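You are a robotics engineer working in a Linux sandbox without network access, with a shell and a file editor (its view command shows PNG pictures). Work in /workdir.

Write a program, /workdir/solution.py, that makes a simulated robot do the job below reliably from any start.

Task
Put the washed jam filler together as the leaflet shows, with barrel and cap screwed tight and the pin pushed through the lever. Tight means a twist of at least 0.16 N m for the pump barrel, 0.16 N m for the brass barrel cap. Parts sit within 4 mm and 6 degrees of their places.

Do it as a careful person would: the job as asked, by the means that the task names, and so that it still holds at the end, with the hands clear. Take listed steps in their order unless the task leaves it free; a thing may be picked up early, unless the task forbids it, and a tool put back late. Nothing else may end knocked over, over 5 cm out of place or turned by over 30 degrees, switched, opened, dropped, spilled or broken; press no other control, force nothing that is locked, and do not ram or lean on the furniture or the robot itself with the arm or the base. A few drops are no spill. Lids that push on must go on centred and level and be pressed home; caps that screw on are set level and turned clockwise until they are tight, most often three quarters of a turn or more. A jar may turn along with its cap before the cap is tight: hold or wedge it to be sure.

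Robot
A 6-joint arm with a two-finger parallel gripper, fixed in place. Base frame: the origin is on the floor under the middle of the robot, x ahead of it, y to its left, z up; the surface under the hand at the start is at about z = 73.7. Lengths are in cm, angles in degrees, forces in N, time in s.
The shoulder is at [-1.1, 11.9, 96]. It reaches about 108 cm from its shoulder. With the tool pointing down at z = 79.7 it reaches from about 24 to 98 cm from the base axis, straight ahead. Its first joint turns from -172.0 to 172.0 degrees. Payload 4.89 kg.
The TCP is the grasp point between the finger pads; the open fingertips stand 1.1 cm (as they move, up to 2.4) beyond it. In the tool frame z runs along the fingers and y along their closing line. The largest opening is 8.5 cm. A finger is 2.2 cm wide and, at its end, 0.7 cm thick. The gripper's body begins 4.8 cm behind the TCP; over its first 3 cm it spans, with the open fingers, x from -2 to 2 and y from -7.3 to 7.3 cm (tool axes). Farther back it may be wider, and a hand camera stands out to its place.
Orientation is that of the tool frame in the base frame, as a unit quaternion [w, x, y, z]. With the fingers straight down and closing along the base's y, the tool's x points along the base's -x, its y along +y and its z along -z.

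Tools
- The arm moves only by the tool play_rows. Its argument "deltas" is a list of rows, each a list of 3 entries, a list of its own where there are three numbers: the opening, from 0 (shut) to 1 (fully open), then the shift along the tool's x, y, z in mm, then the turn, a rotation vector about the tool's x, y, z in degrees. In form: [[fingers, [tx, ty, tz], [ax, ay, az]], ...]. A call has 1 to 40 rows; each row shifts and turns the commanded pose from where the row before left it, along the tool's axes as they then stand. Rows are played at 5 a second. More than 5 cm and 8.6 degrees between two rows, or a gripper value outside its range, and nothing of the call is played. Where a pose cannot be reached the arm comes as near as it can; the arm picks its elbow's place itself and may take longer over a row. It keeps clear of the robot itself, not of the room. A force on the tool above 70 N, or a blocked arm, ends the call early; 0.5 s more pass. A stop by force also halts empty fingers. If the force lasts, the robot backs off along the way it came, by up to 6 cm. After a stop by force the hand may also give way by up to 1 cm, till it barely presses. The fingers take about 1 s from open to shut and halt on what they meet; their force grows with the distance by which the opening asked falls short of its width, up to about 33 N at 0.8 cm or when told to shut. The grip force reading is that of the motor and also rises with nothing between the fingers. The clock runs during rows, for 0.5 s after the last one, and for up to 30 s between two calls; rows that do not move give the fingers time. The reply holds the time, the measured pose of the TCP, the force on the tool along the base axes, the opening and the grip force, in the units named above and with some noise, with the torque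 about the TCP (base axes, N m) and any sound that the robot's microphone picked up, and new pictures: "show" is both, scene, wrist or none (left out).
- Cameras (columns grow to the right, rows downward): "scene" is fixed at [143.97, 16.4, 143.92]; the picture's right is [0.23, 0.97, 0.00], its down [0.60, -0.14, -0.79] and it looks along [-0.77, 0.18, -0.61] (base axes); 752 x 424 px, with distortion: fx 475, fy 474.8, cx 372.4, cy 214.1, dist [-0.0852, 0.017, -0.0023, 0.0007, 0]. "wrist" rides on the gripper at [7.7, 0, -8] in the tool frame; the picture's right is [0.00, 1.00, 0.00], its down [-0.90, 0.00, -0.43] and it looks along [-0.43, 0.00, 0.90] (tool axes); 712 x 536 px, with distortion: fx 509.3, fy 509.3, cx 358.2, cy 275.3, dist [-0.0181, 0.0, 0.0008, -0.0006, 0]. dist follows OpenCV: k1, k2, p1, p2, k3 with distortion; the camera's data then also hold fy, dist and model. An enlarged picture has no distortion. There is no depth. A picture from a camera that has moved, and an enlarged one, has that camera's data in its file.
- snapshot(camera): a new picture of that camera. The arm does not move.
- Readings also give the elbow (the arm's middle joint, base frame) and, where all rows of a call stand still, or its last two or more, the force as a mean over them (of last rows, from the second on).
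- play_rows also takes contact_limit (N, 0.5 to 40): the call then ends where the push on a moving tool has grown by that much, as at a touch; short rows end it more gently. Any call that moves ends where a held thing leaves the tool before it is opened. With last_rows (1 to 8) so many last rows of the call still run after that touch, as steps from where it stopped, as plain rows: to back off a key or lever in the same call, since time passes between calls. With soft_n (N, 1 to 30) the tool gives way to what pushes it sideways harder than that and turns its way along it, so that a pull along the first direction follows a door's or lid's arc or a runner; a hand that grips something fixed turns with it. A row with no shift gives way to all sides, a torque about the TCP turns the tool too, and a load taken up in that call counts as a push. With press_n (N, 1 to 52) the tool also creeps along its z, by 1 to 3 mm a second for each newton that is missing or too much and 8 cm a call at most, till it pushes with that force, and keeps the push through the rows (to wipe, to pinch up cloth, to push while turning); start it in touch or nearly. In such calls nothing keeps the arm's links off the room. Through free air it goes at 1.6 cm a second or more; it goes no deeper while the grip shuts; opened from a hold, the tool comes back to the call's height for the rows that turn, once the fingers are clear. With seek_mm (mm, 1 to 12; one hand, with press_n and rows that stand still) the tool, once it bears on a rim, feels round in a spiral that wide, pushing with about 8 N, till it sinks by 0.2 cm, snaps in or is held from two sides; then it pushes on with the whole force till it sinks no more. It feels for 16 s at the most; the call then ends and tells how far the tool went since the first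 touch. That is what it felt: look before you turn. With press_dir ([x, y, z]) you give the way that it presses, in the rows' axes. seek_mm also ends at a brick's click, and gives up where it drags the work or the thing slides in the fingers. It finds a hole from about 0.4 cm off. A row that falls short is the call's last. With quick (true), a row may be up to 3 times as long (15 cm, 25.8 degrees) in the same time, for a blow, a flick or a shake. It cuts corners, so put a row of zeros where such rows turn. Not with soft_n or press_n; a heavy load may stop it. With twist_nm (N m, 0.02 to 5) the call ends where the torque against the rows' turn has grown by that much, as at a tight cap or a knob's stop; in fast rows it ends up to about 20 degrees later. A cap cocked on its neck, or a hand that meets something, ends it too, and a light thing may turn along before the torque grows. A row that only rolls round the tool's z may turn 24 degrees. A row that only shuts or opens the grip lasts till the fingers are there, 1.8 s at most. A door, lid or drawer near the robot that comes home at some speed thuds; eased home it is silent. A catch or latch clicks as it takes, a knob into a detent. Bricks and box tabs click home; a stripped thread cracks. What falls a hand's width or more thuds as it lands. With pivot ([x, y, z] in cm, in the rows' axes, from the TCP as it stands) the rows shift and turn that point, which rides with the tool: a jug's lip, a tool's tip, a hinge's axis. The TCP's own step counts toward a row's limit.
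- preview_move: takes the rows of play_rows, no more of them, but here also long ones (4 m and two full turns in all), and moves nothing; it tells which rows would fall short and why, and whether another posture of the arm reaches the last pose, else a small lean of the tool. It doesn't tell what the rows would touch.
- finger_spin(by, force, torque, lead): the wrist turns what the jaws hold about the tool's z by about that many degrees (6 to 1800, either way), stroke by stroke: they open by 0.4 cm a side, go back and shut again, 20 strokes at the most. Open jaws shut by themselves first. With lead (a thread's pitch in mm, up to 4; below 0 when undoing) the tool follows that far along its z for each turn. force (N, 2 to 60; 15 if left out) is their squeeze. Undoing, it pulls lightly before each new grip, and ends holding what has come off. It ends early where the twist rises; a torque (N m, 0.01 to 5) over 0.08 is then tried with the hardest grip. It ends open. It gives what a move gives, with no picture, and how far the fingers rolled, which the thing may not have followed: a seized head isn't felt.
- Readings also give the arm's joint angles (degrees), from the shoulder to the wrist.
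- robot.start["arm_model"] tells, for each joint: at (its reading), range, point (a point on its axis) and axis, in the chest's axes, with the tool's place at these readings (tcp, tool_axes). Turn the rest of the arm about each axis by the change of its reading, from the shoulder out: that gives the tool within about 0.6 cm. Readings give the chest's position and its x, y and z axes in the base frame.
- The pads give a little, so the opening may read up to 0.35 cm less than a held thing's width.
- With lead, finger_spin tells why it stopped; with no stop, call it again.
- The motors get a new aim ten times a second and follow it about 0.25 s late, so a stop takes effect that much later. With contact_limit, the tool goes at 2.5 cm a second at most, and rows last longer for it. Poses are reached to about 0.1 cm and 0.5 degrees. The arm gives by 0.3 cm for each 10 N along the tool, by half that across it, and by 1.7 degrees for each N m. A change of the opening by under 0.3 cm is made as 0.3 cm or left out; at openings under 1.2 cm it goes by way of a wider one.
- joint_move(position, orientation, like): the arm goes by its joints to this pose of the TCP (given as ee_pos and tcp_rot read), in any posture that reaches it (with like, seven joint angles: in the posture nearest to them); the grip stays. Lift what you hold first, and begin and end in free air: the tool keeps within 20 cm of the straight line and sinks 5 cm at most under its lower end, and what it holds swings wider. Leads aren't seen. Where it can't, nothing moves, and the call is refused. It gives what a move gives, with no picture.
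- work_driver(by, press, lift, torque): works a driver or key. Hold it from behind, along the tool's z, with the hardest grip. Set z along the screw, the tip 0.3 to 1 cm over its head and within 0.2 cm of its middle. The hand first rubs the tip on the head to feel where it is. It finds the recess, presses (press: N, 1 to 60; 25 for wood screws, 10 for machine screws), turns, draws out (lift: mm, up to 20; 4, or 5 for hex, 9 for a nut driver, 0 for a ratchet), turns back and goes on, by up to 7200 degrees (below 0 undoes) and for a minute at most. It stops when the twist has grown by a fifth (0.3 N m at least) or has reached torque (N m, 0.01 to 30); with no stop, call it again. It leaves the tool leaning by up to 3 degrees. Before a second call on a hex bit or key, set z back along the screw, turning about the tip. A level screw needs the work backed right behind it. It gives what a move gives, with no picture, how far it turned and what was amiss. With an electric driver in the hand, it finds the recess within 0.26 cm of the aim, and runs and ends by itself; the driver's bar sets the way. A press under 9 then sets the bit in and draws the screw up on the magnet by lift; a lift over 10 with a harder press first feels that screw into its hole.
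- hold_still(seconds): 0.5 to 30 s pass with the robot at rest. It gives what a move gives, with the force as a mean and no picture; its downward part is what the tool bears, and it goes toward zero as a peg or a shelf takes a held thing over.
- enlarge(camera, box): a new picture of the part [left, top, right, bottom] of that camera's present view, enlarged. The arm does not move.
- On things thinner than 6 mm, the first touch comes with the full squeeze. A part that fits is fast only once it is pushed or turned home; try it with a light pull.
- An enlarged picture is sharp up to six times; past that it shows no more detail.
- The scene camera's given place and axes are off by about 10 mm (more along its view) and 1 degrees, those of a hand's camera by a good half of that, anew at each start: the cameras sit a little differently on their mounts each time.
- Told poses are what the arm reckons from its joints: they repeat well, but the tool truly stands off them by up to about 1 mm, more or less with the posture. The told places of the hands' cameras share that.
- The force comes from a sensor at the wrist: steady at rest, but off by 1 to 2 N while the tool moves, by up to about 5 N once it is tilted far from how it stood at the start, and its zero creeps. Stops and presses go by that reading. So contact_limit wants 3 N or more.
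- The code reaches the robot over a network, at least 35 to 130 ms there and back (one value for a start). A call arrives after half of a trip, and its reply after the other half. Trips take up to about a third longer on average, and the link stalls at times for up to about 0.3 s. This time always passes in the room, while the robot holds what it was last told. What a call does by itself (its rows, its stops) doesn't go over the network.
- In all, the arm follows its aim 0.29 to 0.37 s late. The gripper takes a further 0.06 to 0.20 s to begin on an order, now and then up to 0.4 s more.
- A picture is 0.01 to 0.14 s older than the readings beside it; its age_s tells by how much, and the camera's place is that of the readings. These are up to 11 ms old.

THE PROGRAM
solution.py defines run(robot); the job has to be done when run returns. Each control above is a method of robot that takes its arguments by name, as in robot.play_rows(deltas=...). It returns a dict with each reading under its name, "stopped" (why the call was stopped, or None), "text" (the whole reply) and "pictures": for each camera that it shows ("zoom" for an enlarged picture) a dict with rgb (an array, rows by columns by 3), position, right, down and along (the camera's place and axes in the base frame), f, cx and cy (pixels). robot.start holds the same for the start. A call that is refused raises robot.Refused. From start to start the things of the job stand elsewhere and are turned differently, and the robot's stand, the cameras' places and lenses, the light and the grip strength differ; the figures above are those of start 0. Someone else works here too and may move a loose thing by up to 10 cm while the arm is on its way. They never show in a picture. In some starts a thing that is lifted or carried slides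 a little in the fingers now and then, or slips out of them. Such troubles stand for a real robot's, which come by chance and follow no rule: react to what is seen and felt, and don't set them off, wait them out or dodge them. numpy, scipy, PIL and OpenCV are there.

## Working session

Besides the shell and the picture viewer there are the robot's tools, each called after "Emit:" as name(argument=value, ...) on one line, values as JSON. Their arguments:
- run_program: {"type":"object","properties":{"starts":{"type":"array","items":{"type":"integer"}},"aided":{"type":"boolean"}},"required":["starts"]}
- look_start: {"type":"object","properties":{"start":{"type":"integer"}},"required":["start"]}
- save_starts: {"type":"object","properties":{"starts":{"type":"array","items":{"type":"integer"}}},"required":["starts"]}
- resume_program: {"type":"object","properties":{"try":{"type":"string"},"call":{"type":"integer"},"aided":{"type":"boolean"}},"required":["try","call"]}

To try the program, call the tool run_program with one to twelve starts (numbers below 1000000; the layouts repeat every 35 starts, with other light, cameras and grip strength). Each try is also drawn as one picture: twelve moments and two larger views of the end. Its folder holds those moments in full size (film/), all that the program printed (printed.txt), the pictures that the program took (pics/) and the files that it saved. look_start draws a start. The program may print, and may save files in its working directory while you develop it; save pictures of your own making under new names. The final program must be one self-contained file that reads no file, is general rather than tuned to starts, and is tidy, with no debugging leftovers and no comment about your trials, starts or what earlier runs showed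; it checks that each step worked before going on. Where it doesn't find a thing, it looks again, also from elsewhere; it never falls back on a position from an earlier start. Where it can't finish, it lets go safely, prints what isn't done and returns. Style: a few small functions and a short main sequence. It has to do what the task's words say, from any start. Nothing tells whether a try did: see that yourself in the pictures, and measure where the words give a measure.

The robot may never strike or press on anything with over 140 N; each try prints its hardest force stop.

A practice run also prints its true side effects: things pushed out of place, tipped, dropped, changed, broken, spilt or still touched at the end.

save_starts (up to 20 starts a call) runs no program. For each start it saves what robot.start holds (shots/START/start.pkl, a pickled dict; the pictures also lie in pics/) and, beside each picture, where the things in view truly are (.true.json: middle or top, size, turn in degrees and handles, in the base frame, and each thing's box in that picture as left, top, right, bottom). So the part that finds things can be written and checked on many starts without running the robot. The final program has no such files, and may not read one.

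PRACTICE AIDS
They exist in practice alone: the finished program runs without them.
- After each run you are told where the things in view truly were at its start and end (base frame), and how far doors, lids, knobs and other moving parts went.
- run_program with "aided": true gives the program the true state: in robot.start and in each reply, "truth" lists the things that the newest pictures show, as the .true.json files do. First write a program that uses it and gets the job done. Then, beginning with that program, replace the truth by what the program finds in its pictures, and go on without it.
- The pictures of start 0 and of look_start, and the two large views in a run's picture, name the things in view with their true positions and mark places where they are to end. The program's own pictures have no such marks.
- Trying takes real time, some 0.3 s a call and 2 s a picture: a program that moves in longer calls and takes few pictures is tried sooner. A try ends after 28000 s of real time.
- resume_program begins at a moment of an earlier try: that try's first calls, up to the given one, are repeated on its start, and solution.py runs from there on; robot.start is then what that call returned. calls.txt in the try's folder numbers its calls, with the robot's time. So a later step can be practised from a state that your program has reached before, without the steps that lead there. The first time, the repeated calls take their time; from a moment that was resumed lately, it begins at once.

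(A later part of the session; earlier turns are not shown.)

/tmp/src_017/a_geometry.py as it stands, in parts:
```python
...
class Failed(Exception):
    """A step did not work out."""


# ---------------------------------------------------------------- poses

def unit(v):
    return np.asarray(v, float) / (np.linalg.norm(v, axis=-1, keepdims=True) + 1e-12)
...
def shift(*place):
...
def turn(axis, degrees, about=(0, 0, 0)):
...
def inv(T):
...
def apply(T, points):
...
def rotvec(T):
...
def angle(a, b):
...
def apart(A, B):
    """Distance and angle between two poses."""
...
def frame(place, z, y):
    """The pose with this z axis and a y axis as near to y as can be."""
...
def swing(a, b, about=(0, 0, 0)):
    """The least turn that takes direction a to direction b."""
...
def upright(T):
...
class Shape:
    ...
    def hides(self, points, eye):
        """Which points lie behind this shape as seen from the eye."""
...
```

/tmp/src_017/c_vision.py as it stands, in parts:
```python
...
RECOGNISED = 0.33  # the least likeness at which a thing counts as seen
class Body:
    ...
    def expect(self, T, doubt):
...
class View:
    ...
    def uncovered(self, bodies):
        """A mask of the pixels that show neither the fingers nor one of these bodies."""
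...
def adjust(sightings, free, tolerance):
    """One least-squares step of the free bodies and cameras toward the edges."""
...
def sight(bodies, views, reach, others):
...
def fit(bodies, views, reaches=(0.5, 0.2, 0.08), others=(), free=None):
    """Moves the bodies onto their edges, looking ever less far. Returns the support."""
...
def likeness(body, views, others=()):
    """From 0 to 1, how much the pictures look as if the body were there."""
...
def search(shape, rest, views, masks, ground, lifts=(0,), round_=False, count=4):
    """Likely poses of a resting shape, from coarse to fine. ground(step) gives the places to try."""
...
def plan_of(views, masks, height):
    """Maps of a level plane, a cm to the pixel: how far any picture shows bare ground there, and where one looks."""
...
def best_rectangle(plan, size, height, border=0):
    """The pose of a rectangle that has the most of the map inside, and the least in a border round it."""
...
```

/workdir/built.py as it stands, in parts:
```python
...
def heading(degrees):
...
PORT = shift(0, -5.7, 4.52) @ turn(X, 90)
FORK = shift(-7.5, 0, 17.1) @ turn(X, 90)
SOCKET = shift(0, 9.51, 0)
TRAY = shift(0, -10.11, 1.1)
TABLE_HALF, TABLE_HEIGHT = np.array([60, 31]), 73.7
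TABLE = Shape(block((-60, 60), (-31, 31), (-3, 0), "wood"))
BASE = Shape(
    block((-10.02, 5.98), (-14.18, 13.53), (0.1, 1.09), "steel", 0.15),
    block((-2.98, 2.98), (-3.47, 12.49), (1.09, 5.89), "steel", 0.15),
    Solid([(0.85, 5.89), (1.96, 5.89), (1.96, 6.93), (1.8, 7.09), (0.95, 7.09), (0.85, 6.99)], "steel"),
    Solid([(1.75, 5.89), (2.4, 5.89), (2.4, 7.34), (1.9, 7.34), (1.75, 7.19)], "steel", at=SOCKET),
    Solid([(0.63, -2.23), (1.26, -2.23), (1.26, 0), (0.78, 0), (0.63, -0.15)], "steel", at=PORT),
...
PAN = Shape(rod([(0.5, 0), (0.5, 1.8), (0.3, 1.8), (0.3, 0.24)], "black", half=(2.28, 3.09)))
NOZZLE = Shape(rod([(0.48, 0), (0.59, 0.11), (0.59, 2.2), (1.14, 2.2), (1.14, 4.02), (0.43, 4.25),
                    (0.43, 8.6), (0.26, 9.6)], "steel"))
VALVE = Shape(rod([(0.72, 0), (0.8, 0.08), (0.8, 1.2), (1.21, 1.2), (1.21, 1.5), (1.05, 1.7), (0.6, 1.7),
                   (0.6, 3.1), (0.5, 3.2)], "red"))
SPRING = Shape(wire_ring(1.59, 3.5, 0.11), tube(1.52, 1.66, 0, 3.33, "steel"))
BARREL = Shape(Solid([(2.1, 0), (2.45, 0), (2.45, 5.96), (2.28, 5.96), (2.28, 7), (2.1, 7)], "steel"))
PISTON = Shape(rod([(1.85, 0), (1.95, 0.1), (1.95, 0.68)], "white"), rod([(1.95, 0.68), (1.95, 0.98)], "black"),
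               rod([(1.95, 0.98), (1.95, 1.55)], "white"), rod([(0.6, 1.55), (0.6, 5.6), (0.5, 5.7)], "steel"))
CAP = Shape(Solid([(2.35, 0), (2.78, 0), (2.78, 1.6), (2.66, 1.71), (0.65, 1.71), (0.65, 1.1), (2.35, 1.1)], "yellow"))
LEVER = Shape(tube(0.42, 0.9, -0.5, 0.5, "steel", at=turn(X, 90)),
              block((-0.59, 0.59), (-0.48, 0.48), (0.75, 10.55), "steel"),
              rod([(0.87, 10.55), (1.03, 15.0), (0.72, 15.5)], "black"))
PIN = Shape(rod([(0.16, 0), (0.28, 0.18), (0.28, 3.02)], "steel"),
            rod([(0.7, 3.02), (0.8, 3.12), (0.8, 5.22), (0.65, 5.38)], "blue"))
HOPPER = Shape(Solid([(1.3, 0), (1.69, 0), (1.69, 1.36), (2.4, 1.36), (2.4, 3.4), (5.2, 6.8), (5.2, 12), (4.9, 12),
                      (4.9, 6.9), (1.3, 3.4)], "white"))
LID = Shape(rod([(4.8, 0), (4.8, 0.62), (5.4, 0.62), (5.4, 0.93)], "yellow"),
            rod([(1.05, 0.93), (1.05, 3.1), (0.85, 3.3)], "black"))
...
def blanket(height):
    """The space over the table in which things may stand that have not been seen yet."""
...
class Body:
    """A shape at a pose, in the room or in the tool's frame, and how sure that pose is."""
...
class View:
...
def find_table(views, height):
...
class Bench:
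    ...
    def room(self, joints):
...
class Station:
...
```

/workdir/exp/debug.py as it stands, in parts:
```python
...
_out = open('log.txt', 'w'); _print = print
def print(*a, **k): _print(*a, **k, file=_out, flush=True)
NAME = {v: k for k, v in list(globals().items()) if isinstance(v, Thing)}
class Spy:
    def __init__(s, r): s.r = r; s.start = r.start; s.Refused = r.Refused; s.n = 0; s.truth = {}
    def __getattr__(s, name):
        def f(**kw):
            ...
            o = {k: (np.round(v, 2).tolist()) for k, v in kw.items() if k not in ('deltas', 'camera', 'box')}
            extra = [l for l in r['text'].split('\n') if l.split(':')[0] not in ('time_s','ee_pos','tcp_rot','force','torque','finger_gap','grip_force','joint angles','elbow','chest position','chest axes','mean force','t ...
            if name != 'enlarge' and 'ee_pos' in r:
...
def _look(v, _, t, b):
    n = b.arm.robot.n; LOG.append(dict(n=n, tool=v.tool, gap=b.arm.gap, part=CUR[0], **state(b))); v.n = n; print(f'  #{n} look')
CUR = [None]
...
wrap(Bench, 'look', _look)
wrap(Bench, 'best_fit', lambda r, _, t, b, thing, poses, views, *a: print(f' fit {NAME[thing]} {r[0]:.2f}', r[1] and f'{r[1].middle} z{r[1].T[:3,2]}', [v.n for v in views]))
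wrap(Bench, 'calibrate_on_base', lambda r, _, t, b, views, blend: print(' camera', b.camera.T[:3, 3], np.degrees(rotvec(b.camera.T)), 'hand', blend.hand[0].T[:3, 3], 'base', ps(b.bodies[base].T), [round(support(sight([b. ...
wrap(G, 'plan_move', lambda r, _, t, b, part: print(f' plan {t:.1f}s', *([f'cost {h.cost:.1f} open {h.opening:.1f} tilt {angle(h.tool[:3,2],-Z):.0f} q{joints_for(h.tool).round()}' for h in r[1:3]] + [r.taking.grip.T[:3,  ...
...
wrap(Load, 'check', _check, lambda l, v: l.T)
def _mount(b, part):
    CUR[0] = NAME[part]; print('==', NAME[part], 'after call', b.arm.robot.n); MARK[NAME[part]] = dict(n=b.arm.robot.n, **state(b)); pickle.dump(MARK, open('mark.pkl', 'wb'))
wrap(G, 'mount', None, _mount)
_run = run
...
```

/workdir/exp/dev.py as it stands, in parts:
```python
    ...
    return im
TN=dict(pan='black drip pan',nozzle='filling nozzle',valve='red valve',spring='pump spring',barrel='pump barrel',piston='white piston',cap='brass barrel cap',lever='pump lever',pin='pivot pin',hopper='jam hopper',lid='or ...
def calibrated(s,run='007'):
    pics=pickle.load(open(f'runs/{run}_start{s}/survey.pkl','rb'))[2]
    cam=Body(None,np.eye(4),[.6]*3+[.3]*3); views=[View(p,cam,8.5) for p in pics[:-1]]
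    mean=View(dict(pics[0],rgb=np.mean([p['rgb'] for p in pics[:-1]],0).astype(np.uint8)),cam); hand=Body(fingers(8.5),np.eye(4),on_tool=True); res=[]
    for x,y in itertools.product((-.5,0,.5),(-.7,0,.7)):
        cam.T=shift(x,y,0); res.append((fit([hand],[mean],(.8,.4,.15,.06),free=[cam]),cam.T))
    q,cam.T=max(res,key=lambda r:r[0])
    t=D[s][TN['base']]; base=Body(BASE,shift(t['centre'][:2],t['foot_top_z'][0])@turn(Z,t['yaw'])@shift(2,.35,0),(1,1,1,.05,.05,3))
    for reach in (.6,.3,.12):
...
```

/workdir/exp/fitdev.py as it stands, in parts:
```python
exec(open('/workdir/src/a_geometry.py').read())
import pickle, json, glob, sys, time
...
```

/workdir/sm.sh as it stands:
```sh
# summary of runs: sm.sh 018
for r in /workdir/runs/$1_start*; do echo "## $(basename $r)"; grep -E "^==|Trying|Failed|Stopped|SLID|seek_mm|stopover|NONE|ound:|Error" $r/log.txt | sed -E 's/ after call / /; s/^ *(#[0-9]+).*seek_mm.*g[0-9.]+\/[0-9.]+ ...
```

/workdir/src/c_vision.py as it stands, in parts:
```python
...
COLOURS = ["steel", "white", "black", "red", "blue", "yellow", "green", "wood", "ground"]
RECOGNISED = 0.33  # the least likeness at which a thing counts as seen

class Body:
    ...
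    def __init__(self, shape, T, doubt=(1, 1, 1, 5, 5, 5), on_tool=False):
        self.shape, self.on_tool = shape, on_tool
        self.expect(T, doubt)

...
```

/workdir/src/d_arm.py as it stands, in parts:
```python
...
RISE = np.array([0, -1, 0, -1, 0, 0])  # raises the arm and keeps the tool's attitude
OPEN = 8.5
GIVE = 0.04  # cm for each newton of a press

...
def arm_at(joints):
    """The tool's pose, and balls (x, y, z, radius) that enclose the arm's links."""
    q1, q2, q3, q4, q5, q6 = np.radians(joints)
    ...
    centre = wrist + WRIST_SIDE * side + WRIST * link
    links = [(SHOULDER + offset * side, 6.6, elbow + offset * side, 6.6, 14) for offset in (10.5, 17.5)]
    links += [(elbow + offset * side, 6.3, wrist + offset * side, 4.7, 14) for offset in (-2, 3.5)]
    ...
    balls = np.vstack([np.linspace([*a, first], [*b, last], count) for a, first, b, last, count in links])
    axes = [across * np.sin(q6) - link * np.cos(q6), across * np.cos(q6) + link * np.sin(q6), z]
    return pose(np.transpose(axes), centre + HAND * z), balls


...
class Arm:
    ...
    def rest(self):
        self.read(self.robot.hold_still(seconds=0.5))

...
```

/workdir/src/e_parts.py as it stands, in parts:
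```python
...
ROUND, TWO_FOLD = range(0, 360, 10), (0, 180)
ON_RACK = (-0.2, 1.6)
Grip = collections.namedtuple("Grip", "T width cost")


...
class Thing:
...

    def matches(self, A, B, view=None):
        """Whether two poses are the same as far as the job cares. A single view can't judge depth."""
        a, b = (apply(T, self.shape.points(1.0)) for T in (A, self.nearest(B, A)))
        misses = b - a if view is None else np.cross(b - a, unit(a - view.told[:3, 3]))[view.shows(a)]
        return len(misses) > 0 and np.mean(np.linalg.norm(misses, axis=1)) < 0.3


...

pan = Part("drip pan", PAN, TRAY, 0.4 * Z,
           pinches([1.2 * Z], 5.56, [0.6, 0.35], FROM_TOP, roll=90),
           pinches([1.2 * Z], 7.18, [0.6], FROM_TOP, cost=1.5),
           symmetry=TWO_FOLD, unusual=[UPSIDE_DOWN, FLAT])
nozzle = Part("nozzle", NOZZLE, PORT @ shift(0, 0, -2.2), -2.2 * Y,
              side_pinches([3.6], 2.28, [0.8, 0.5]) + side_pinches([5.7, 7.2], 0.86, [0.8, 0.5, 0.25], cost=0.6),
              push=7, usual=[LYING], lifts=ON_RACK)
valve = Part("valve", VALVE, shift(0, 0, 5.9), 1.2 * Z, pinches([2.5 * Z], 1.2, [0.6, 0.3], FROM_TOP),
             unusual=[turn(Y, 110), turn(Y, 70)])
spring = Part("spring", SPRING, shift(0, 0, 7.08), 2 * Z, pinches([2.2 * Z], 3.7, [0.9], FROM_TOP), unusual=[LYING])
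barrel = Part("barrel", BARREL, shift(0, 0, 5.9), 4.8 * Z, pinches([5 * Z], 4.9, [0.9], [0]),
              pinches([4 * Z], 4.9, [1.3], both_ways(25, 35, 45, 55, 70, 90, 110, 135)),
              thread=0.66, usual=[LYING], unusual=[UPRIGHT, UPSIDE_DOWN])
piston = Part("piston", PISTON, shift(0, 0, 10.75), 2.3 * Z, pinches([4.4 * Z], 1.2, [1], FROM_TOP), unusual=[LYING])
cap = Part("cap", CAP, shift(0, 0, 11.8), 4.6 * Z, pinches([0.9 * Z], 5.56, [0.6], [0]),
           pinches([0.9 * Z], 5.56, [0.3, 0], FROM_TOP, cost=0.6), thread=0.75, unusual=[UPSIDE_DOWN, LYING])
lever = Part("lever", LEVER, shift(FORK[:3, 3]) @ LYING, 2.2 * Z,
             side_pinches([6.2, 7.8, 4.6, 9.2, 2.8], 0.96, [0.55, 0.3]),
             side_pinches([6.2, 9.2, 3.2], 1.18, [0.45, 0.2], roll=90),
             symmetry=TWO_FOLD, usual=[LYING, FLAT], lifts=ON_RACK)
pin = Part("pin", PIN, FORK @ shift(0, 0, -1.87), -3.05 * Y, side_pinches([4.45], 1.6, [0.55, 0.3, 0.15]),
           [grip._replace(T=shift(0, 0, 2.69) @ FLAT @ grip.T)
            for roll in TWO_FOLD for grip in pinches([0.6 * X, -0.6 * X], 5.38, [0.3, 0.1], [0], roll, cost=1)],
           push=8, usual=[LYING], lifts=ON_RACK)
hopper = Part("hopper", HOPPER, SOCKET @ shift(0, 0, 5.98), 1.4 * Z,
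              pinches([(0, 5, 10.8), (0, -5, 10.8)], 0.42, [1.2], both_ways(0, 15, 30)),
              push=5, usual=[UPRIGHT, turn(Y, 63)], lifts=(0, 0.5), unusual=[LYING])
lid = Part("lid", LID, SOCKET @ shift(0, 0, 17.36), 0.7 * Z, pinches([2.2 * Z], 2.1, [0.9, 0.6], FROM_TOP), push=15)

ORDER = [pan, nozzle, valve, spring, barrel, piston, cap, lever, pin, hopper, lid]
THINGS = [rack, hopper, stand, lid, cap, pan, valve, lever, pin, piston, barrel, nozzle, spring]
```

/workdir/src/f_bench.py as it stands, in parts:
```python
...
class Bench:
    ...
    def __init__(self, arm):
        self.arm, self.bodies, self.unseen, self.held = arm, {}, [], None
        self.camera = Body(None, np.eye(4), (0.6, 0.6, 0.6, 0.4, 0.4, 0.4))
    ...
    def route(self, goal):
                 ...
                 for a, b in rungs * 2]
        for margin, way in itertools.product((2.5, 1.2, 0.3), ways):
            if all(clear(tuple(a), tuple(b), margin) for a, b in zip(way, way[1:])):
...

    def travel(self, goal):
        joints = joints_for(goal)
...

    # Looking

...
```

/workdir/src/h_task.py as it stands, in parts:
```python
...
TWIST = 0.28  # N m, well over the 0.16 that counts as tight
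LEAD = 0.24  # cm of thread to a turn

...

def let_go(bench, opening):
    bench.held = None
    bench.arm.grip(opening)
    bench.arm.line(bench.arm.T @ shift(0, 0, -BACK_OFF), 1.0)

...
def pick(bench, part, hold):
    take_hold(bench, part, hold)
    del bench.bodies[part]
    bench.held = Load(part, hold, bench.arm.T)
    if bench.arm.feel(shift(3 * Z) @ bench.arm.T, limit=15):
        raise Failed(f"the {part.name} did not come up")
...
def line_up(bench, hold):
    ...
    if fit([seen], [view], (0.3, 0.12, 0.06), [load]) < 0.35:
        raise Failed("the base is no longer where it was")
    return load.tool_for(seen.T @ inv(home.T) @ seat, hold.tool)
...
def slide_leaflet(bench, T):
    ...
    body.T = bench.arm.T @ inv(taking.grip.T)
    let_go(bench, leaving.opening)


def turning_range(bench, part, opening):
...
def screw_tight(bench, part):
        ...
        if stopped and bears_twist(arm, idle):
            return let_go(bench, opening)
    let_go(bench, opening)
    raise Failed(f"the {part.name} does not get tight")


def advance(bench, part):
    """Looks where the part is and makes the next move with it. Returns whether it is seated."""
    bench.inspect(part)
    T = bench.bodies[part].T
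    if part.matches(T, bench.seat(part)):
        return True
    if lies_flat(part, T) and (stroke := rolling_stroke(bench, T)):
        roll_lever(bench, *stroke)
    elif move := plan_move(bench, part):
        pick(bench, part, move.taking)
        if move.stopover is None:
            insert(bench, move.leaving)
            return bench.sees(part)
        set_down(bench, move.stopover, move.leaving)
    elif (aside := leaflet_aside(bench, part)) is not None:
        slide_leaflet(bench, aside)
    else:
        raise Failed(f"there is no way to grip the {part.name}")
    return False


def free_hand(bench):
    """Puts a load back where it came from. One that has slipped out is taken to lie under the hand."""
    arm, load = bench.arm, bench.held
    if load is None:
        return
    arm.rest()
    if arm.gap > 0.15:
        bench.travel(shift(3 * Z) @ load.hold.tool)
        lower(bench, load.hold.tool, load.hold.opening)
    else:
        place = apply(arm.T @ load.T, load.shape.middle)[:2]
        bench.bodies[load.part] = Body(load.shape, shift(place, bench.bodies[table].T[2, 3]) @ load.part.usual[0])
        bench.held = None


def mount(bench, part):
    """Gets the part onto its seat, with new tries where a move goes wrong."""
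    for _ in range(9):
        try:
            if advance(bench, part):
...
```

```bash
cd /workdir && cat > /tmp/e2.py <<'E'
s=open('src/d_arm.py').read()
a=s.index('    links = [(SHOULDER'); b=s.index('    axes = [across')
s=s[:a]+'''    links = [(SHOULDER + 13.8 * side, elbow + 13.8 * side, 5.3, 16), (elbow + 0.7 * side, wrist + 0.7 * side, 4.4, 15),
             (wrist - 2 * side, wrist + WRIST_SIDE * side, 5, 6), (centre - 12 * link, centre, 5, 5),
             (centre - 2 * z, centre + 5 * z, 4.8, 3)]
    rim = elbow + 7.5 * CIRCLE @ [out, Z]
    balls = np.vstack([balls_on(np.linspace(a, b, count), radius) for a, b, radius, count in links]
                      + [balls_on(rim + offset * side, 2.6) for offset in range(-4, 21, 3)])
'''+s[b:]
s=s.replace('OPEN = 8.5\n','CIRCLE = np.array([heading(a)[:2] for a in range(0, 360, 20)])\nOPEN = 8.5\n')
s=s.replace("that enclose the arm's links.","that enclose the arm's links and its elbow's drum.")
open('src/d_arm.py','w').write(s)
E
python3 /tmp/e2.py; cat > /tmp/l.py <<'E'
exec(open('/workdir/exp/dev.py').read())
for s in range(20):
    class R: start=pickle.load(open(f'/workdir/shots/{s}/start.pkl','rb'))
    B=Bench(Arm(R)); arm=B.arm
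    scene = View(R.start["pictures"]["scene"], Body(None, np.eye(4)), arm.T, arm.gap)
    B.bodies[table]=Body(TABLE,find_table([scene],TABLE_HEIGHT)); B.unseen=[Body(blanket(27.5),B.bodies[table].T)]
    t=D[s][TN['base']]; T=B.bodies[table].T
    print(s,arm.T[:3,3],arm.joints,'room',round(B.room(arm.joints),1),'table',T[:2,3],round(np.degrees(np.arctan2(T[1,0],T[0,0]))),'base',t['centre'][:2],t['yaw'])
E
python3 /tmp/l.py; cat exp/p1.py p1.sh
```

```text
0 [ 41.65  36.79 106.7 ] [ 30.7   1.4  99.8 101.1  90.   30.7] room 3.0 table [65.36 26.55] 129 base [72.3, 34.6] 127.0
1 [ 41.03 -34.85 108.98] [-60.6  -1.7  99.5  97.7  90.  -60.6] room 3.0 table [ 78.01 -41.21] 81 base [68.5, -43.6] -91.0
2 [ 41.78  28.39 106.94] [ 21.4  -6.6 107.  100.4  90.   21.4] room 2.8 table [30.37 53.98] 177 base [34.9, 68.2] 178.0
3 [ 45.57  23.06 105.91] [ 13.3  -6.2 108.3 102.3  90.1  13.3] room 3.0 table [19.15 62.99] 4 base [17.1, 73.0] -173.0
4 [ 62.61  10.78 106.59] [ -2.6  10.2  90.2 100.3  90.   -2.6] room 3.0 table [30.17 51.52] 176 base [25.8, 61.5] 177.0
5 [ 27.53  39.46 107.67] [ 44.1  -7.9 107.   99.2  90.   44. ] room 1.6 table [30.95 50.54] 174 base [36.3, 58.8] 177.0
6 [ 40.91  39.2  106.3 ] [ 33.6   3.2  98.5 101.8  90.2  33.5] room 3.0 table [51.7 29.7] 131 base [62.1, 36.5] 131.0
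7 [  7.25  62.39 100.65] [ 76.4  18.5  88.5 107.   90.   76.4] room -0.2 table [20.8 68.7] 174 base [22.6, 80.4] 170.0
8 [  6.    58.   103.57] [ 76.7  11.5  93.1 104.6  90.1  76.8] room 1.4 table [34.3  53.24] 176 base [33.5, 65.5] 180.0
9 [ 37.25  25.58 104.34] [ 19.9 -13.8 116.6 102.9  90.   19.8] room 1.6 table [20.5 68.5] 0 base [21.5, 77.7] 178.0
10 [64.07 -5.39 99.87] [-18.6  13.5  96.3 109.8  90.  -18.6] room -0.2 table [49.05 40.71] 141 base [59.1, 51.7] -41.0
11 [ 26.39  34.54 108.18] [ 39.9 -15.2 112.   96.9  89.9  40. ] room -4.4 table [26.54 54.97] 1 base [23.7, 65.2] -178.0
12 [ 55.79  25.78 104.83] [ 13.5   8.5  94.8 103.3  90.   13.5] room 2.7 table [41.63 56.46] 174 base [34.7, 65.2] 177.0
13 [ 40.31  22.26 105.35] [ 13.9 -13.3 114.7 101.5  90.   13.9] room 3.0 table [61.37 25.49] 137 base [69.2, 33.6] 133.0
14 [  8.54  49.22 111.02] [71.3 -2.2 97.  94.8 90.  71.3] room 3.0 table [32.7 62.4] 178 base [31.4, 77.5] -178.0
15 [ 37.75   9.02 105.88] [ -8.1 -26.3 122.2  95.9  90.   -8. ] room 3.0 table [55.99 25.4 ] 129 base [58.7, 33.6] 141.0
16 [ 52.78  18.76 106.19] [  6.4   0.4 101.6 101.9  90.    6.5] room 3.0 table [17.9  61.17] 175 base [22.5, 72.6] -1.0
17 [ 47.41  23.59 107.11] [ 13.4  -3.8 104.2 100.4  90.   13.3] room 3.0 table [18.67 61.89] 178 base [21.9, 67.7] 173.0
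18 [ 42.63  45.69 104.06] [ 38.   12.1  91.6 103.7  90.   38.1] room 2.0 table [34.36 53.78] 177 base [31.6, 65.6] 173.0
19 [  4.32  51.83 109.21] [76.9  1.6 95.8 97.5 90.  76.9] room 3.0 table [30.   66.02] 177 base [32.8, 72.4] 174.0
exec(open('exp/dev.py').read())
def truth_bench(s):
    class R: start=pickle.load(open(f'shots/{s}/start.pkl','rb'))
    B=Bench(Arm(R)); z=D[s][TN['base']]['foot_top_z'][0]
    B.bodies[table]=Body(TABLE,find_table([View(R.start['pictures']['scene'],Body(None,np.eye(4)),B.arm.T,8.5)],z))
    for n,tn in TN.items():
        t=D[s].get(tn); th=globals()[n]
        if not t: continue
        A=turn(Z,t['yaw'])
        if n in('pin','nozzle'): A=turn(Z,t['yaw']-90)@LYING
        if n in('barrel','lever'): A=A@LYING@turn(Z,90*(n=='lever' and t['tilt']>60))
        if n=='hopper' and t['tilt']>30: A=turn(Z,t['yaw']-90)@turn(Y,63)
        T=shift(t['centre'][:2],z+(0 if t['foot_top_z'][0]<z+.3 else t['foot_top_z'][0]-z))@resting(th.shape,A)
        B.bodies[th]=Body(th.shape,T)
    return B
if __name__=='__main__':
  for s in map(int,sys.argv[1:]):
    B=truth_bench(s); print('\n',s,end=': ')
    for part in [pan, nozzle, valve, spring, barrel, piston, cap, lever, pin, hopper, lid]:
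        t=time.time()
        m=plan_move(B,part); note=''
        if lies_flat(part,B.bodies[part].T): note='flat%s '%bool(rolling_stroke(B,B.bodies[part].T))
        if not m and leaflet in B.bodies:
            T=leaflet_aside(B,part)
            if T is not None:
                c=Station(B,leaflet,B.bodies[leaflet].T,.5*Z).move_to(Station(B,leaflet,T,.5*Z))[0]
                note+=f'LEAF{(inv(B.bodies[leaflet].T)@T)[:2,3].round()} c{c:.1f}'; B.bodies[leaflet].T=T; m=plan_move(B,part)
        if not m: print(part.name,f'{time.time()-t:.0f}s FAILED',note,end=' | ')
        elif part is not barrel and (m.cost>4 or note) or time.time()-t>6: print(part.name,f'{time.time()-t:.0f}s', *[f'c{h.cost:.1f} t{angle(h.tool[:3,2],-Z):.0f}' for h in m[1:3]], 'STOP' if m.stopover is not None else '',note,end=' | ',flush=True)
        B.join(part)
export OMP_NUM_THREADS=1 OPENBLAS_NUM_THREADS=1; (python3 exp/p1.py 0 1 2 3 4 5 6 7 8 9 > /tmp/a.txt 2>&1 &  python3 exp/p1.py 10 11 12 13 14 15 16 17 18 19 > /tmp/b.txt 2>&1; wait); cat /tmp/a.txt /tmp/b.txt
```

```bash
cd /workdir && cat > exp/stats.py <<'E'
import re,glob,sys,collections,numpy as np
S=collections.defaultdict(lambda:collections.defaultdict(list))
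for r in sorted(sum([glob.glob(f'/workdir/runs/{a}_*') for a in sys.argv[1:]],[])):
    secs=open(r+'/log.txt').read().split('\n== ')
    F=lambda t,n='\w+':[(m[0],float(m[1]),np.array(m[2].split(),float),len(m[3].split(','))) for m in re.findall(r'fit (%s) ([\d.]+) \[([^\]]*)\] z\[[^\]]*\] \[([^\]]*)\]'%n,t)]
    sv={f[0]:f for f in F(secs[0])}
    for k,s in enumerate(secs[1:]):
        n=s.split()[0]; f=F(s,n)
        if not f: continue
        S[n]['first'].append(f[0][1])
        if np.linalg.norm(f[0][2]-sv[n][2])>.8 or f[0][1]<.4: print(r[-11:],n,'survey',sv[n][1:3],'first',f[0][1:3])
        if len(f)>1 and f[1][3]==1: S[n]['pre'].append(f[1][1])
        if len(f)>2 and f[2][3]==1: S[n]['at'].append(f[2][1])
        if k<len(secs)-2 or (n=='lid'): S[n]['seated'].append(f[-3 if n in('barrel','cap') else -1][1])
for n in S: print(f'{n:7}',*[f'{k} {sorted(v)[:3]}~{np.median(v):.2f}' for k,v in S[n].items()])
E
python3 -W ignore exp/stats.py 017 018
```

```text
/018_start1 nozzle survey (0.32, array([58.28, -0.49, 76.1 ])) first (0.35, array([58.3 , -0.38, 75.8 ]))
018_start16 barrel survey (0.16, array([ 4.48, 92.61, 77.31])) first (0.2, array([ 4.05, 90.46, 78.36]))
pan     first [0.64, 0.65, 0.71]~0.72 pre [0.03, 0.61, 0.64]~0.72 at [0.7, 0.72, 0.72]~0.76 seated [0.65, 0.66, 0.68]~0.69
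nozzle  first [0.35, 0.61, 0.63]~0.67 pre [0.56, 0.6, 0.61]~0.70 at [0.04, 0.73, 0.75]~0.78 seated [0.72, 0.78, 0.78]~0.82
valve   first [0.77, 0.79, 0.79]~0.81 pre [0.01, 0.74, 0.77]~0.78 at [0.79, 0.81, 0.81]~0.81 seated [0.68, 0.74, 0.74]~0.76
spring  first [0.76, 0.76, 0.77]~0.78 pre [0.7, 0.76, 0.78]~0.79 at [0.77, 0.8, 0.8]~0.83 seated [0.68, 0.72, 0.73]~0.76
barrel  first [0.2, 0.67, 0.72]~0.78 pre [0.03, 0.73, 0.79]~0.84 at [0.74, 0.81, 0.82]~0.85 seated [0.57, 0.64, 0.66]~0.75
piston  first [0.8, 0.85, 0.87]~0.88 pre [0.82, 0.82, 0.88]~0.90 at [0.91, 0.92, 0.93]~0.93 seated [0.63, 0.64, 0.64]~0.67
cap     first [0.74, 0.79, 0.8]~0.81 pre [0.77, 0.78, 0.79]~0.81 at [0.83, 0.83, 0.84]~0.85 seated [0.76, 0.76, 0.77]~0.79
lever   first [0.63, 0.71, 0.72]~0.76 pre [0.75, 0.8, 0.8]~0.82 at [0.71, 0.8, 0.82]~0.83 seated [0.63, 0.74, 0.76]~0.80
pin     first [0.64, 0.68, 0.68]~0.69 pre [0.64, 0.66, 0.67]~0.69 seated [0.66, 0.73, 0.78]~0.79 at [0.64, 0.67, 0.71]~0.69
hopper  first [0.74, 0.75, 0.82]~0.84 pre [0.76, 0.77, 0.79]~0.80 at [0.45, 0.5, 0.52]~0.61 seated [0.34, 0.6, 0.76]~0.77
lid     first [0.87, 0.9, 0.9]~0.91 pre [0.88, 0.89, 0.9]~0.91 at [0.86, 0.87, 0.87]~0.88 seated [0.86, 0.86, 0.87]~0.88
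```

```bash
cd /workdir && cat > /tmp/e3.py <<'E'
import sys; sys.path.insert(0,'/workdir')
from sub import sub
s=open('src/f_bench.py').read()
a=s.index('    # Looking')
s=s[:a]+'''    def rise(self, height):
        """Goes straight up, as far as the arm can, until the hand is so high over the table."""
        rungs = ladder(self.arm.joints)
        low = sum(arm_at(q)[0][2, 3] < TABLE_HEIGHT + height for q in rungs)
        self.drive(rungs[:low + 1])

    # Looking

    def look(self):
        picture = self.arm.picture("wrist")
        return View(picture, self.camera, self.arm.T, self.arm.gap)

    def viewpoint(self, point, distance, tilt, earlier=(), screens=()):
        """A clear pose near the present one that shows the point from a new side."""
        sides, options = [view.told[:3, 3] - point for view in earlier], []
        for azimuth, lean, farther in itertools.product(range(0, 360, 20), range(8, 60, 8), (1, 1.2, 1.45, 1.8)):
            side = heading(azimuth) * np.sin(np.radians(lean)) + Z * np.cos(np.radians(lean))
            T = frame(point + side * distance * farther, -side, -heading(azimuth)) @ inv(self.mount)
            joints = joints_for(T)
            if joints is not None:
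                cost = abs(lean - tilt) / 16 + 3 * farther + np.abs(joints - self.arm.joints).max() / 90
                options.append((cost + abs(joints[5]) / 200 + sum(max(0, 45 - angle(side, s)) / 8 for s in sides), joints, T))
        best = (np.inf, None)
        for cost, joints, T in sorted(options, key=lambda option: option[0]):
            eye = (T @ self.mount)[:3, 3]
            if cost < best[0] and any(body.shape.hides(apply(inv(body.T), [point]), apply(inv(body.T), eye))[0] for body in screens):
                cost += 4
            if cost < best[0] and min(self.room(joints), *self.gaps(joints, OPEN, self.obstacles())) > 2:
                best = (cost, T)
        return best[1]

    def look_from(self, T):
        self.travel(T)
        self.arm.grip(OPEN)
        return self.look()

    def views_of(self, point, count, distance, screens=()):
        views = []
        for _ in range(count):
            T = self.viewpoint(point, distance, 32, views, screens)
            if T is None:
                raise Failed("there is no clear place to look from")
            views.append(self.look_from(T))
        return views

    def sweep(self, tilt):
        """Pictures of the whole table."""
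        spots = [(x * side, 14 * side, 0) for side in (1, -1) for x in (-42, -21, 0, 21, 42)]
        spots = apply(self.bodies[table].T, spots)
        views = []
        for spot in np.roll(spots, -np.argmin(np.linalg.norm(spots - self.arm.T[:3, 3], axis=1)), 0):
            T = self.viewpoint(spot, 44, tilt)
            if T is not None:
                views.append(self.look_from(T))
        return views

    def ground(self, step, thing):
        """Places all over the table. A thing that has fallen may also lie on top of the base."""
        x, y = np.meshgrid(*[np.arange(1 - half, half - 1, step) for half in TABLE_HALF])
        places = apply(self.bodies[table].T, np.c_[x.ravel(), y.ravel(), np.zeros(x.size)])
        for solid in BASE.solids[:2] if thing in self.fallen else ():
            covered = solid.distance(apply(inv(self.bodies[base].T), places + 0.5 * Z)) < 0
            places[covered, 2] = self.bodies[base].T[2, 3] + solid.profile[-1, 1]
        return places

    def masks(self, thing, views):
        """Where the pictures show the table top with no other known thing in front."""
        screens = self.others(thing, rack, stand, base if thing in self.fallen else None)
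        return [view.uncovered(screens) * view.covered([self.bodies[table]]) for view in views]

    def guesses(self, thing, views):
        """Rough poses in which the views seem to show the thing."""
        masks, fallen = self.masks(thing, views), thing in self.fallen
        if thing is leaflet:
            height = self.bodies[table].T[2, 3]
            bare, seen = plan_of(views, masks, height)
            T = best_rectangle(0.4 * seen - bare, (42, 20), height, border=2)
            return [T @ turn(Z, flip) @ shift(x, 0, 0) for flip in TWO_FOLD for x in (-3, 0, 3)]
        return [T for rest in (thing.rests if fallen else thing.usual)
                for T in search(thing.shape, rest, views, masks, lambda step: self.ground(step, thing),
                                ON_RACK if fallen else thing.lifts, thing.is_round(rest))]

    def refine(self, thing, T, views):
        """The thing fitted to the views from this pose on, with its likeness."""
        others = self.others(thing)
        body = Body(self.bodies[thing].shape if thing in self.bodies else thing.shape, T,
                    ASKEW if thing in self.fallen else thing.doubt)
        fit([body], views, (0.4 + thing.shape.radius / 20, 0.4, 0.15), others)
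        body.likeness = likeness(body, views, others)
        return body

    def find(self, thing, views, hints=()):
        """Searches the views for the thing. Returns a body for each likely place, the likeliest first."""
        found = [self.refine(thing, T, views) for T in [*hints, *self.guesses(thing, views)]]
        best, hop = max(found, key=lambda body: body.likeness), 0.6 + thing.shape.radius / 40
        found += [self.refine(thing, shift(hop * heading(way)) @ best.T, views) for way in range(0, 360, 72)]
        found.sort(key=lambda body: -body.likeness)
        return [body for k, body in enumerate(found)
                if all(np.linalg.norm(body.middle - better.middle) > 4 for better in found[:k])]

    def note(self, thing, views):
        """Keeps the likeliest place of the thing in these views. Returns its likeness."""
        body = self.find(thing, views)[0]
        if body.likeness > FAINT:
            self.bodies[thing] = body
        return body.likeness

    def calibrate_on_fingers(self, views):
        """A first estimate of how the camera sits, from the fingers, which all pictures have in common."""
        blend = copy.copy(views[0])
        blend.__dict__.pop("slopes", None)
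        blend.rgb = np.mean([view.rgb for view in views], axis=0).astype(np.uint8)
        tries = []
        for x, y in itertools.product((-0.6, 0, 0.6), (-0.7, 0, 0.7)):
            self.camera.T = shift(x, y, 0)
            tries.append((fit(blend.hand, [blend], (0.8, 0.4, 0.15, 0.06), free=[self.camera]), self.camera.T))
        self.camera.T = max(tries, key=lambda entry: entry[0])[1]
        return blend

    def calibrate_on_base(self, views, blend):
        """Fits the camera's seat and the base's pose to each other."""
        body, hand = self.bodies[base], blend.hand[0]
        hand.expect(np.eye(4), (0.06, 0.06, 0.06, 0.15, 0.15, 0.15))
        body.expect(upright(body.T), (1, 1, 1, 0.03, 0.03, 3))
        for reach in (0.5, 0.25, 0.12, 0.08):
            sightings = sight([body], views, reach, self.others()) + sight([hand], [blend], reach, ())
            for share in (0.5, 0.35, 0.25, 0.18, 0.18):
                adjust(sightings, [body, self.camera, hand], reach * share)
        self.bodies[table].T[2, 3] = body.T[2, 3]

    def survey(self):
        """Finds the table, the base and the leaflet, calibrates the camera, and finds the other things."""
        scene = View(self.arm.robot.start["pictures"]["scene"], Body(None, np.eye(4)), self.arm.T, self.arm.gap)
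        self.rise(35)
        top = find_table([scene], TABLE_HEIGHT)
        for tilt in (8, 24, 40):
            self.bodies, self.unseen = {table: Body(TABLE, top)}, [Body(blanket(27.5), top)]
            views = self.sweep(tilt)
            blend = self.calibrate_on_fingers(views)
            top = self.bodies[table].T = find_table(views, TABLE_HEIGHT)
            if self.note(base, views) > RECOGNISED:
                top[2, 3] = self.bodies[base].T[2, 3]
                if self.note(leaflet, views) > RECOGNISED:
                    break
        else:
            raise Failed("the base or the leaflet was not found")
        self.unseen = [Body(blanket(13), top)]
        self.calibrate_on_base(self.views_of(apply(self.bodies[base].T, [-2, 0, 7.5]), 5, 30), blend)
        unsure = [thing for thing in THINGS if self.note(thing, views) < RECOGNISED]
        self.unseen = []
        for part in ORDER:
            if part in unsure:
                self.inspect(part)

    def sees(self, part, tolerance=0.5):
        """Whether a picture from here shows the part where it is thought to be."""
        T, view = self.bodies[part].T, self.look()
        seen = self.refine(part, T, [view])
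        return seen.likeness > 0.8 * RECOGNISED and part.miss(T, seen.T, view) < tolerance

    def leads(self, part):
        """Where to look for a part: where it was last seen, then round there, then all over the table."""
        if part in self.bodies:
            last = self.bodies[part]
            if last.likeness > FAINT:
                yield last
            self.fallen.add(part)
            yield from self.find(part, self.views_of(last.middle, 3, 40))[:2]
        for tilt in (16, 32):
            self.fallen.add(part)
            yield from self.find(part, self.sweep(tilt))[:3]

    def look_closely(self, part, body):
        """The part as close views show it at or near this body's place."""
        for count in (2, 3):
            place, screens = body.middle, self.others(part, rack, stand)
            self.bodies[part] = body
            body = self.find(part, self.views_of(place, count, 19 + part.shape.radius, screens), part.lookalikes(body.T))[0]
            if body.likeness < FAINT or body.likeness > SURE and np.linalg.norm(body.middle - place) < 3:
                break
        return body

    def inspect(self, part):
        """Makes sure of a loose part's pose, and hunts for it if it is gone."""
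        found = []
        for lead in self.leads(part):
            found.append(self.look_closely(part, lead))
            if found[-1].likeness > SURE or len(found) > 2 and max(body.likeness for body in found) > RECOGNISED:
                break
        body = self.bodies[part] = max(found, key=lambda body: body.likeness)
        if body.likeness < RECOGNISED:
            del self.bodies[part]
            raise Failed(f"the {part.name} was not found")
        body.T = part.levelled(body.T)

    def follow_base(self):
        """Looks whether the base still stands where it did, and takes its new place if not."""
        home = self.bodies[base]
        seen = self.find(base, self.views_of(home.middle, 3, 38), [home.T])[0]
        if seen.likeness > RECOGNISED:
            home.T = shift((home.T - seen.T)[2, 3] * Z) @ upright(seen.T)
'''
s=s.replace("self.arm, self.bodies, self.unseen, self.held = arm, {}, [], None","self.arm, self.bodies, self.unseen, self.fallen, self.held = arm, {}, [], set(), None")
s=s.replace("itertools.product((2.5, 1.2, 0.3), ways)","itertools.product((2.5, 1.2, min(0.3, *(room for _, room in ends))), ways)")
a=s.index('    def travel(self'); b=s.index('    def rise')
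s=s[:a]+'''    def drive(self, way):
        poses = [arm_at(q)[0] for a, b in zip(way, way[1:]) for q in joint_way(a, b, 3.0 if self.held else 4.0)]
        goal = arm_at(way[-1])[0]
        stopped = self.arm.follow(poses + [goal])
        if stopped or apart(self.arm.T, goal)[0] > 1:
            raise Failed(f"the arm did not arrive ({stopped})")

    def travel(self, goal):
        joints = joints_for(goal)
        if joints is None:
            raise Failed("a pose is out of reach")
        self.drive(self.route(joints))

'''+s[b:]
open('src/f_bench.py','w').write(s)

sub('src/c_vision.py','RECOGNISED = 0.33  # the least likeness at which a thing counts as seen','FAINT, RECOGNISED, SURE = 0.14, 0.33, 0.52  # degrees of likeness')
sub('src/c_vision.py','''        self.shape, self.on_tool = shape, on_tool
''','''        self.shape, self.on_tool, self.likeness = shape, on_tool, 1.0
''')
sub('src/c_vision.py','[:1500]','[:3000]')

sub('src/e_parts.py','''    def matches(self, A, B, view=None):
        """Whether two poses are the same as far as the job cares. A single view can't judge depth."""
''','''    def miss(self, A, B, view=None):
        """How far apart two poses are as far as the job cares. A single view can't judge depth."""
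''')
sub('src/e_parts.py','''        return len(misses) > 0 and np.mean(np.linalg.norm(misses, axis=1)) < 0.3
''','''        return np.mean(np.linalg.norm(misses, axis=1)) if len(misses) else np.inf

    def levelled(self, T):
        """This pose, put right if it is all but one in which the thing rests on a level top."""
        for rest in () if self.lifts is ON_RACK else self.rests:
            axis = unit(T[:3, 2] * [1, 1, 0]) * np.hypot(*rest[:2, 2]) + rest[2, 2] * Z
            if angle(T[:3, 2], axis) < 4 and self.symmetry is ROUND and abs(rest[0, 2] * rest[2, 2]) < 0.01:
                return swing(T[:3, 2], axis, apply(T, self.shape.middle)) @ T
        return T
''')
sub('src/e_parts.py','''ON_RACK = (-0.2, 1.6)
''','''ON_RACK = (-0.2, 1.6)
ASKEW = (0.5, 0.5, 0.8, 10, 10, 5)  # the doubt about a fallen thing's pose
''')
s=open('src/e_parts.py').read()
a=s.index('pan = Part('); b=s.index('ORDER = ')
s=s[:a]+'''pan = Part("drip pan", PAN, TRAY, 0.4 * Z,
           pinches([1.2 * Z], 5.56, [0.6, 0.35], FROM_TOP, roll=90),
           pinches([1.2 * Z], 7.18, [0.6], FROM_TOP, cost=1.5) + pinches([0.6 * Z], 7.18, [0.6], [180], cost=1.5)
           + pinches([(x, 0, 0.9) for x in (-1.5, 1.5)], 5.56, [0], both_ways(45, 90, 135, 150, 180), roll=90, cost=1),
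           symmetry=TWO_FOLD, unusual=[UPSIDE_DOWN, FLAT])
nozzle = Part("nozzle", NOZZLE, PORT @ shift(0, 0, -2.2), -2.2 * Y,
              side_pinches([3.6], 2.28, [0.8, 0.5]) + side_pinches([5.7, 7.2], 0.86, [0.8, 0.5, 0.25], cost=0.6),
              side_pinches([0.7], 1.18, [0.5], cost=2) + side_pinches([8.6], 0.86, [0.25], cost=2),
              push=7, usual=[LYING], lifts=ON_RACK)
valve = Part("valve", VALVE, shift(0, 0, 5.9), 1.2 * Z,
             pinches([2.5 * Z], 1.2, [0.6, 0.3], FROM_TOP) + side_pinches([2.75, 3.1], 1.2, [0.4, 0.2], cost=1),
             side_pinches([1.35], 2.42, [0.5], cost=2), unusual=[turn(Y, 110), turn(Y, 70)])
spring = Part("spring", SPRING, shift(0, 0, 7.08), 2 * Z,
              pinches([2.2 * Z], 3.7, [0.9], FROM_TOP) + pinches([2 * Z], 3.7, [0.7], both_ways(40, 50), cost=0.5),
              pinches([1.8 * Z], 3.7, [0.7], both_ways(70, 90, 110, 135, 180)), unusual=[LYING])
barrel = Part("barrel", BARREL, shift(0, 0, 5.9), 4.8 * Z, pinches([5 * Z], 4.9, [0.9], [0]),
              pinches([4 * Z], 4.9, [1.3], both_ways(25, 35, 45, 55, 70, 90, 110, 135)),
              thread=0.66, usual=[LYING], unusual=[UPRIGHT, UPSIDE_DOWN])
piston = Part("piston", PISTON, shift(0, 0, 10.75), 2.3 * Z,
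              pinches([4.4 * Z], 1.2, [1], FROM_TOP) + side_pinches([4.2], 1.2, [0.6, 0.3], cost=1),
              pinches([0.8 * Z], 3.9, [0.6], both_ways(90, 135, 160), cost=1),
              unusual=[LYING, turn(Y, 108)])
cap = Part("cap", CAP, shift(0, 0, 11.8), 4.6 * Z, pinches([0.9 * Z], 5.56, [0.6], [0]),
           pinches([0.9 * Z], 5.56, [0.3, 0], both_ways(0, 12, 24, 36, 45, 90), cost=0.6)
           + pinches([0.8 * Z], 5.56, [0.3, 0], both_ways(135, 145, 180), cost=0.6),
           thread=0.75, unusual=[UPSIDE_DOWN, LYING])
lever = Part("lever", LEVER, shift(FORK[:3, 3]) @ LYING, 2.2 * Z,
             side_pinches([6.2, 7.8, 4.6, 9.2, 2.8], 0.96, [0.55, 0.3]),
             side_pinches([6.2, 9.2, 3.2], 1.18, [0.45, 0.2], roll=90),
             symmetry=TWO_FOLD, usual=[LYING, FLAT], lifts=ON_RACK)
pin = Part("pin", PIN, FORK @ shift(0, 0, -1.87), -3.05 * Y, side_pinches([4.45], 1.6, [0.55, 0.3, 0.15]),
           [grip._replace(T=shift(0, 0, 2.69) @ FLAT @ grip.T)
            for roll in TWO_FOLD for grip in pinches([0.6 * X, -0.6 * X], 5.38, [0.3, 0.1], [0], roll, cost=1)]
           + side_pinches([1.5], 0.56, [0.25], cost=3),
           push=8, usual=[LYING], lifts=ON_RACK)
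hopper = Part("hopper", HOPPER, SOCKET @ shift(0, 0, 5.98), 1.4 * Z,
              pinches([(0, 5, 10.8), (0, -5, 10.8)], 0.42, [1.2], both_ways(0, 15, 30)),
              pinches([2.3 * Z], 4.8, [0.6], both_ways(100, 120, 140, 160), cost=2),
              push=5, usual=[UPRIGHT, turn(Y, 63)], lifts=(0, 0.5), unusual=[LYING, UPSIDE_DOWN])
lid = Part("lid", LID, SOCKET @ shift(0, 0, 17.36), 0.7 * Z, pinches([2.2 * Z], 2.1, [0.9, 0.6], FROM_TOP), push=15)

'''+s[b:]
open('src/e_parts.py','w').write(s)

s=open('src/h_task.py').read()
a=s.index('def advance(')
s=s[:a]+'''def advance(bench, part):
    """Looks where the part is and makes the next move with it. Returns whether it is seated."""
    bench.inspect(part)
    T = bench.bodies[part].T
    if part.miss(T, bench.seat(part)) < SEATED:
        return True
    if lies_flat(part, T) and (stroke := rolling_stroke(bench, T)):
        roll_lever(bench, *stroke)
    elif move := plan_move(bench, part):
        pick(bench, part, move.taking)
        if move.stopover is None:
            insert(bench, move.leaving)
            return bench.sees(part, SEATED)
        set_down(bench, move.stopover, move.leaving)
    elif (aside := leaflet_aside(bench, part)) is not None:
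        slide_leaflet(bench, aside)
    else:
        raise Failed(f"there is no way to grip the {part.name}")
    return False


def free_hand(bench):
    """Puts a load back where it came from. One that has slipped out is to be sought under the hand."""
    arm, load = bench.arm, bench.held
    if load is None:
        return
    arm.rest()
    if arm.gap > 0.15:
        bench.travel(shift(3 * Z) @ load.hold.tool)
        return lower(bench, load.hold.tool, load.hold.opening)
    place = apply(arm.T @ load.T, load.shape.middle)[:2]
    lost = bench.bodies[load.part] = Body(load.shape, shift(place, bench.bodies[table].T[2, 3]) @ load.part.usual[0])
    lost.likeness, bench.held = 0, None
    arm.grip(1.5)


def persist(bench, step, *arguments):
    """Repeats a step until it tells that it is done, and starts afresh where a move goes wrong."""
    trouble = "it takes too many moves"
    for _ in range(10):
        try:
            free_hand(bench)
            if isinstance(trouble, BaseMoved):
                trouble = str(trouble)
                bench.follow_base()
            if step(bench, *arguments):
                return
        except Failed as failure:
            trouble = failure
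            print(f"Trying again: {failure}.")
    raise Failed(trouble)


def tidy_up(bench, leaflet_home):
    """Empties the hand, puts the leaflet back if it had to make way, and takes the hand clear."""
    try:
        free_hand(bench)
        if leaflet_home is not None and leaflet.miss(bench.bodies[leaflet].T, leaflet_home) > 2:
            persist(bench, slide_leaflet, leaflet_home)
        bench.rise(35)
    except Failed as failure:
        print(f"Not tidied up: {failure}.")


def run(robot):
    bench, to_do, leaflet_home = Bench(Arm(robot)), list(ORDER), None
    try:
        bench.survey()
        leaflet_home = bench.bodies[leaflet].T
        for part in ORDER:
            persist(bench, advance, part)
            if part.thread:
                persist(bench, screw_tight, part)
            bench.join(part)
            to_do.remove(part)
    except Failed as failure:
        print(f"Stopped: {failure}. Not fitted: {', '.join(part.name for part in to_do)}.")
    tidy_up(bench, leaflet_home)
'''
s=s.replace('LEAD = 0.24','SEATED = 0.3  # cm that a part may seem to be off its seat\nLEAD = 0.24')
s=s.replace('raise Failed("the base is no longer where it was")','raise BaseMoved("the base is no longer where it was")')
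s=s.replace('''    let_go(bench, leaving.opening)
''','''    let_go(bench, leaving.opening)
    return leaflet.miss(body.T, T) < 2 and bench.sees(leaflet, 1.5)
''')
s=s.replace('''            return let_go(bench, opening)
    let_go(bench, opening)
    raise Failed(f"the {part.name} does not get tight")''','''            let_go(bench, opening)
            return True
    let_go(bench, opening)
    raise Failed(f"the {part.name} does not get tight")''')
s=s.replace('''    del bench.bodies[part]
    bench.held = Load''','''    del bench.bodies[part]
    bench.fallen.discard(part)
    bench.held = Load''')
open('src/h_task.py','w').write(s)
sub('src/a_geometry.py','''    """A step did not work out."""
''','''    """A step did not work out."""


class BaseMoved(Failed):
    """The base is not where it was last seen."""
''')
sub('src/d_arm.py','seconds=0.5','seconds=1')

s=open('exp/debug.py').read()
a=s.index("wrap(Bench, 'best_fit'"); b=s.index("wrap(Bench, 'calibrate_on_base'")
s=s[:a]+'''TN=dict(pan='black drip pan',nozzle='filling nozzle',valve='red valve',spring='pump spring',barrel='pump barrel',piston='white piston',cap='brass barrel cap',lever='pump lever',pin='pivot pin',hopper='jam hopper',lid='orange hopper lid',base='jam filler base',leaflet='jam filler leaflet',rack='green drying rack',stand='green hopper stand')
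def _tr(b, thing, body):
    t = b.arm.robot.truth.get(TN[NAME[thing]])
    return f"err {np.linalg.norm(body.middle - t['centre']):.1f}" if t else ''
wrap(Bench, 'find', lambda r, _, t, b, thing, views, *a: print(f' fit {NAME[thing]} {r[0].likeness:.2f} {r[0].middle} z{r[0].T[:3,2]}', [v.n for v in views], _tr(b, thing, r[0]), [round(x.likeness, 2) for x in r[1:3]], f'{t:.0f}s'))
LAST = [None]
wrap(Bench, 'refine', lambda r, *a: LAST.__setitem__(0, r))
wrap(Bench, 'sees', lambda r, _, t, b, thing, *a: print(f' fit {NAME[thing]} {LAST[0].likeness:.2f} {LAST[0].middle} z{LAST[0].T[:3,2]} [{b.arm.robot.n}]', r, _tr(b, thing, b.bodies[thing])))
'''+s[b:]
s=s.replace("part=CUR[0], **state(b)))","part=CUR[0], truth=dict(b.arm.robot.truth), fallen=[NAME[k] for k in b.fallen], **state(b)))")
s=s.replace('''def _mount(b, part):
''','''def _mount(b, step, part):
    if step is not advance: return
''').replace("wrap(G, 'mount', None, _mount)","wrap(G, 'persist', None, _mount)")
s=s.replace("'stops so far',","'stops so far','hardest press of base, trunk or arm so far',")
s=s.replace("def print(*a, **k): _print(*a, **k, file=_out, flush=True)","def print(*a, **k):\n    _print(*a, **k, file=_out, flush=True)\n    if str(a[0]).startswith(('Stopped', 'Not tidied')): _print(*a)")
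open('exp/debug.py','w').write(s)
open('exp/faults.py','w').write('''

# ======== fault injection (development only)
_drive = Bench.drive; DROPPED = set(); RNG = []
def drive(b, way):
    if not RNG: RNG.append(np.random.default_rng(int(b.arm.robot.start['pictures']['wrist']['rgb'].sum())))
    if b.held and b.held.part not in DROPPED:
        DROPPED.add(b.held.part)
        if RNG[0].random() < 0.6:
            poses = [arm_at(q)[0] for a, c in zip(way, way[1:]) for q in joint_way(a, c, 3.0)]
            k = int(len(poses) * RNG[0].uniform(0.3, 1.0)); poses = (poses + [poses[-1]] * 4)[:k + 4]
            steps = [inv(a) @ c for a, c in zip([b.arm.aim] + poses, poses)]
            rows = [[0 if i < k else min(1, (b.arm.gap + 1.2) / OPEN), (10 * s[:3, 3]).tolist(), np.degrees(rotvec(s)).tolist()] for i, s in enumerate(steps)]
            for chunk in (rows[:-80], rows[-80:-40], rows[-40:]):
                if chunk: b.arm.read(b.arm.robot.play_rows(deltas=chunk))
            b.arm.follow([b.arm.T] * 3)
            print('DROP', NAME[b.held.part], apply(inv(b.bodies[base].T), poses[k][:3, 3]).round())
            raise Failed('it was dropped')
    _drive(b, way)
Bench.drive = drive
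''')
E
python3 /tmp/e3.py && sed -i 's/Trying|Failed/DROP|leant|Not tidied|Trying|Failed/; s/s\/Trying again: the \/\/;/s\/^ *(#[0-9]+).*leant.*up to ([0-9]+).*\/\\1 LEANT \\2\/; \/it was dropped\/d; s\/^ *held.*SLID\/SLID\/; s\/Trying again: the \/\/;/' sm.sh && ./build.sh exp/debug.py exp/faults.py && time sh p1.sh
```

```text
1763 solution.py

 0: Traceback (most recent call last):
  File "/workdir/exp/p1.py", line 21, in <module>
    m=plan_move(B,part); note=''
  File "/workdir/built.py", line 1370, in plan_move
    for spot in free_spots(bench, part):
                ~~~~~~~~~~^^^^^^^^^^^^^
  File "/workdir/built.py", line 1330, in free_spots
    places = bench.ground(3)
TypeError: Bench.ground() missing 1 required positional argument: 'thing'

 10: Traceback (most recent call last):
  File "/workdir/exp/p1.py", line 21, in <module>
    m=plan_move(B,part); note=''
  File "/workdir/built.py", line 1370, in plan_move
    for spot in free_spots(bench, part):
                ~~~~~~~~~~^^^^^^^^^^^^^
  File "/workdir/built.py", line 1330, in free_spots
    places = bench.ground(3)
TypeError: Bench.ground() missing 1 required positional argument: 'thing'
real	0m0.961s
user	0m1.630s
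sys	0m0.207s
```

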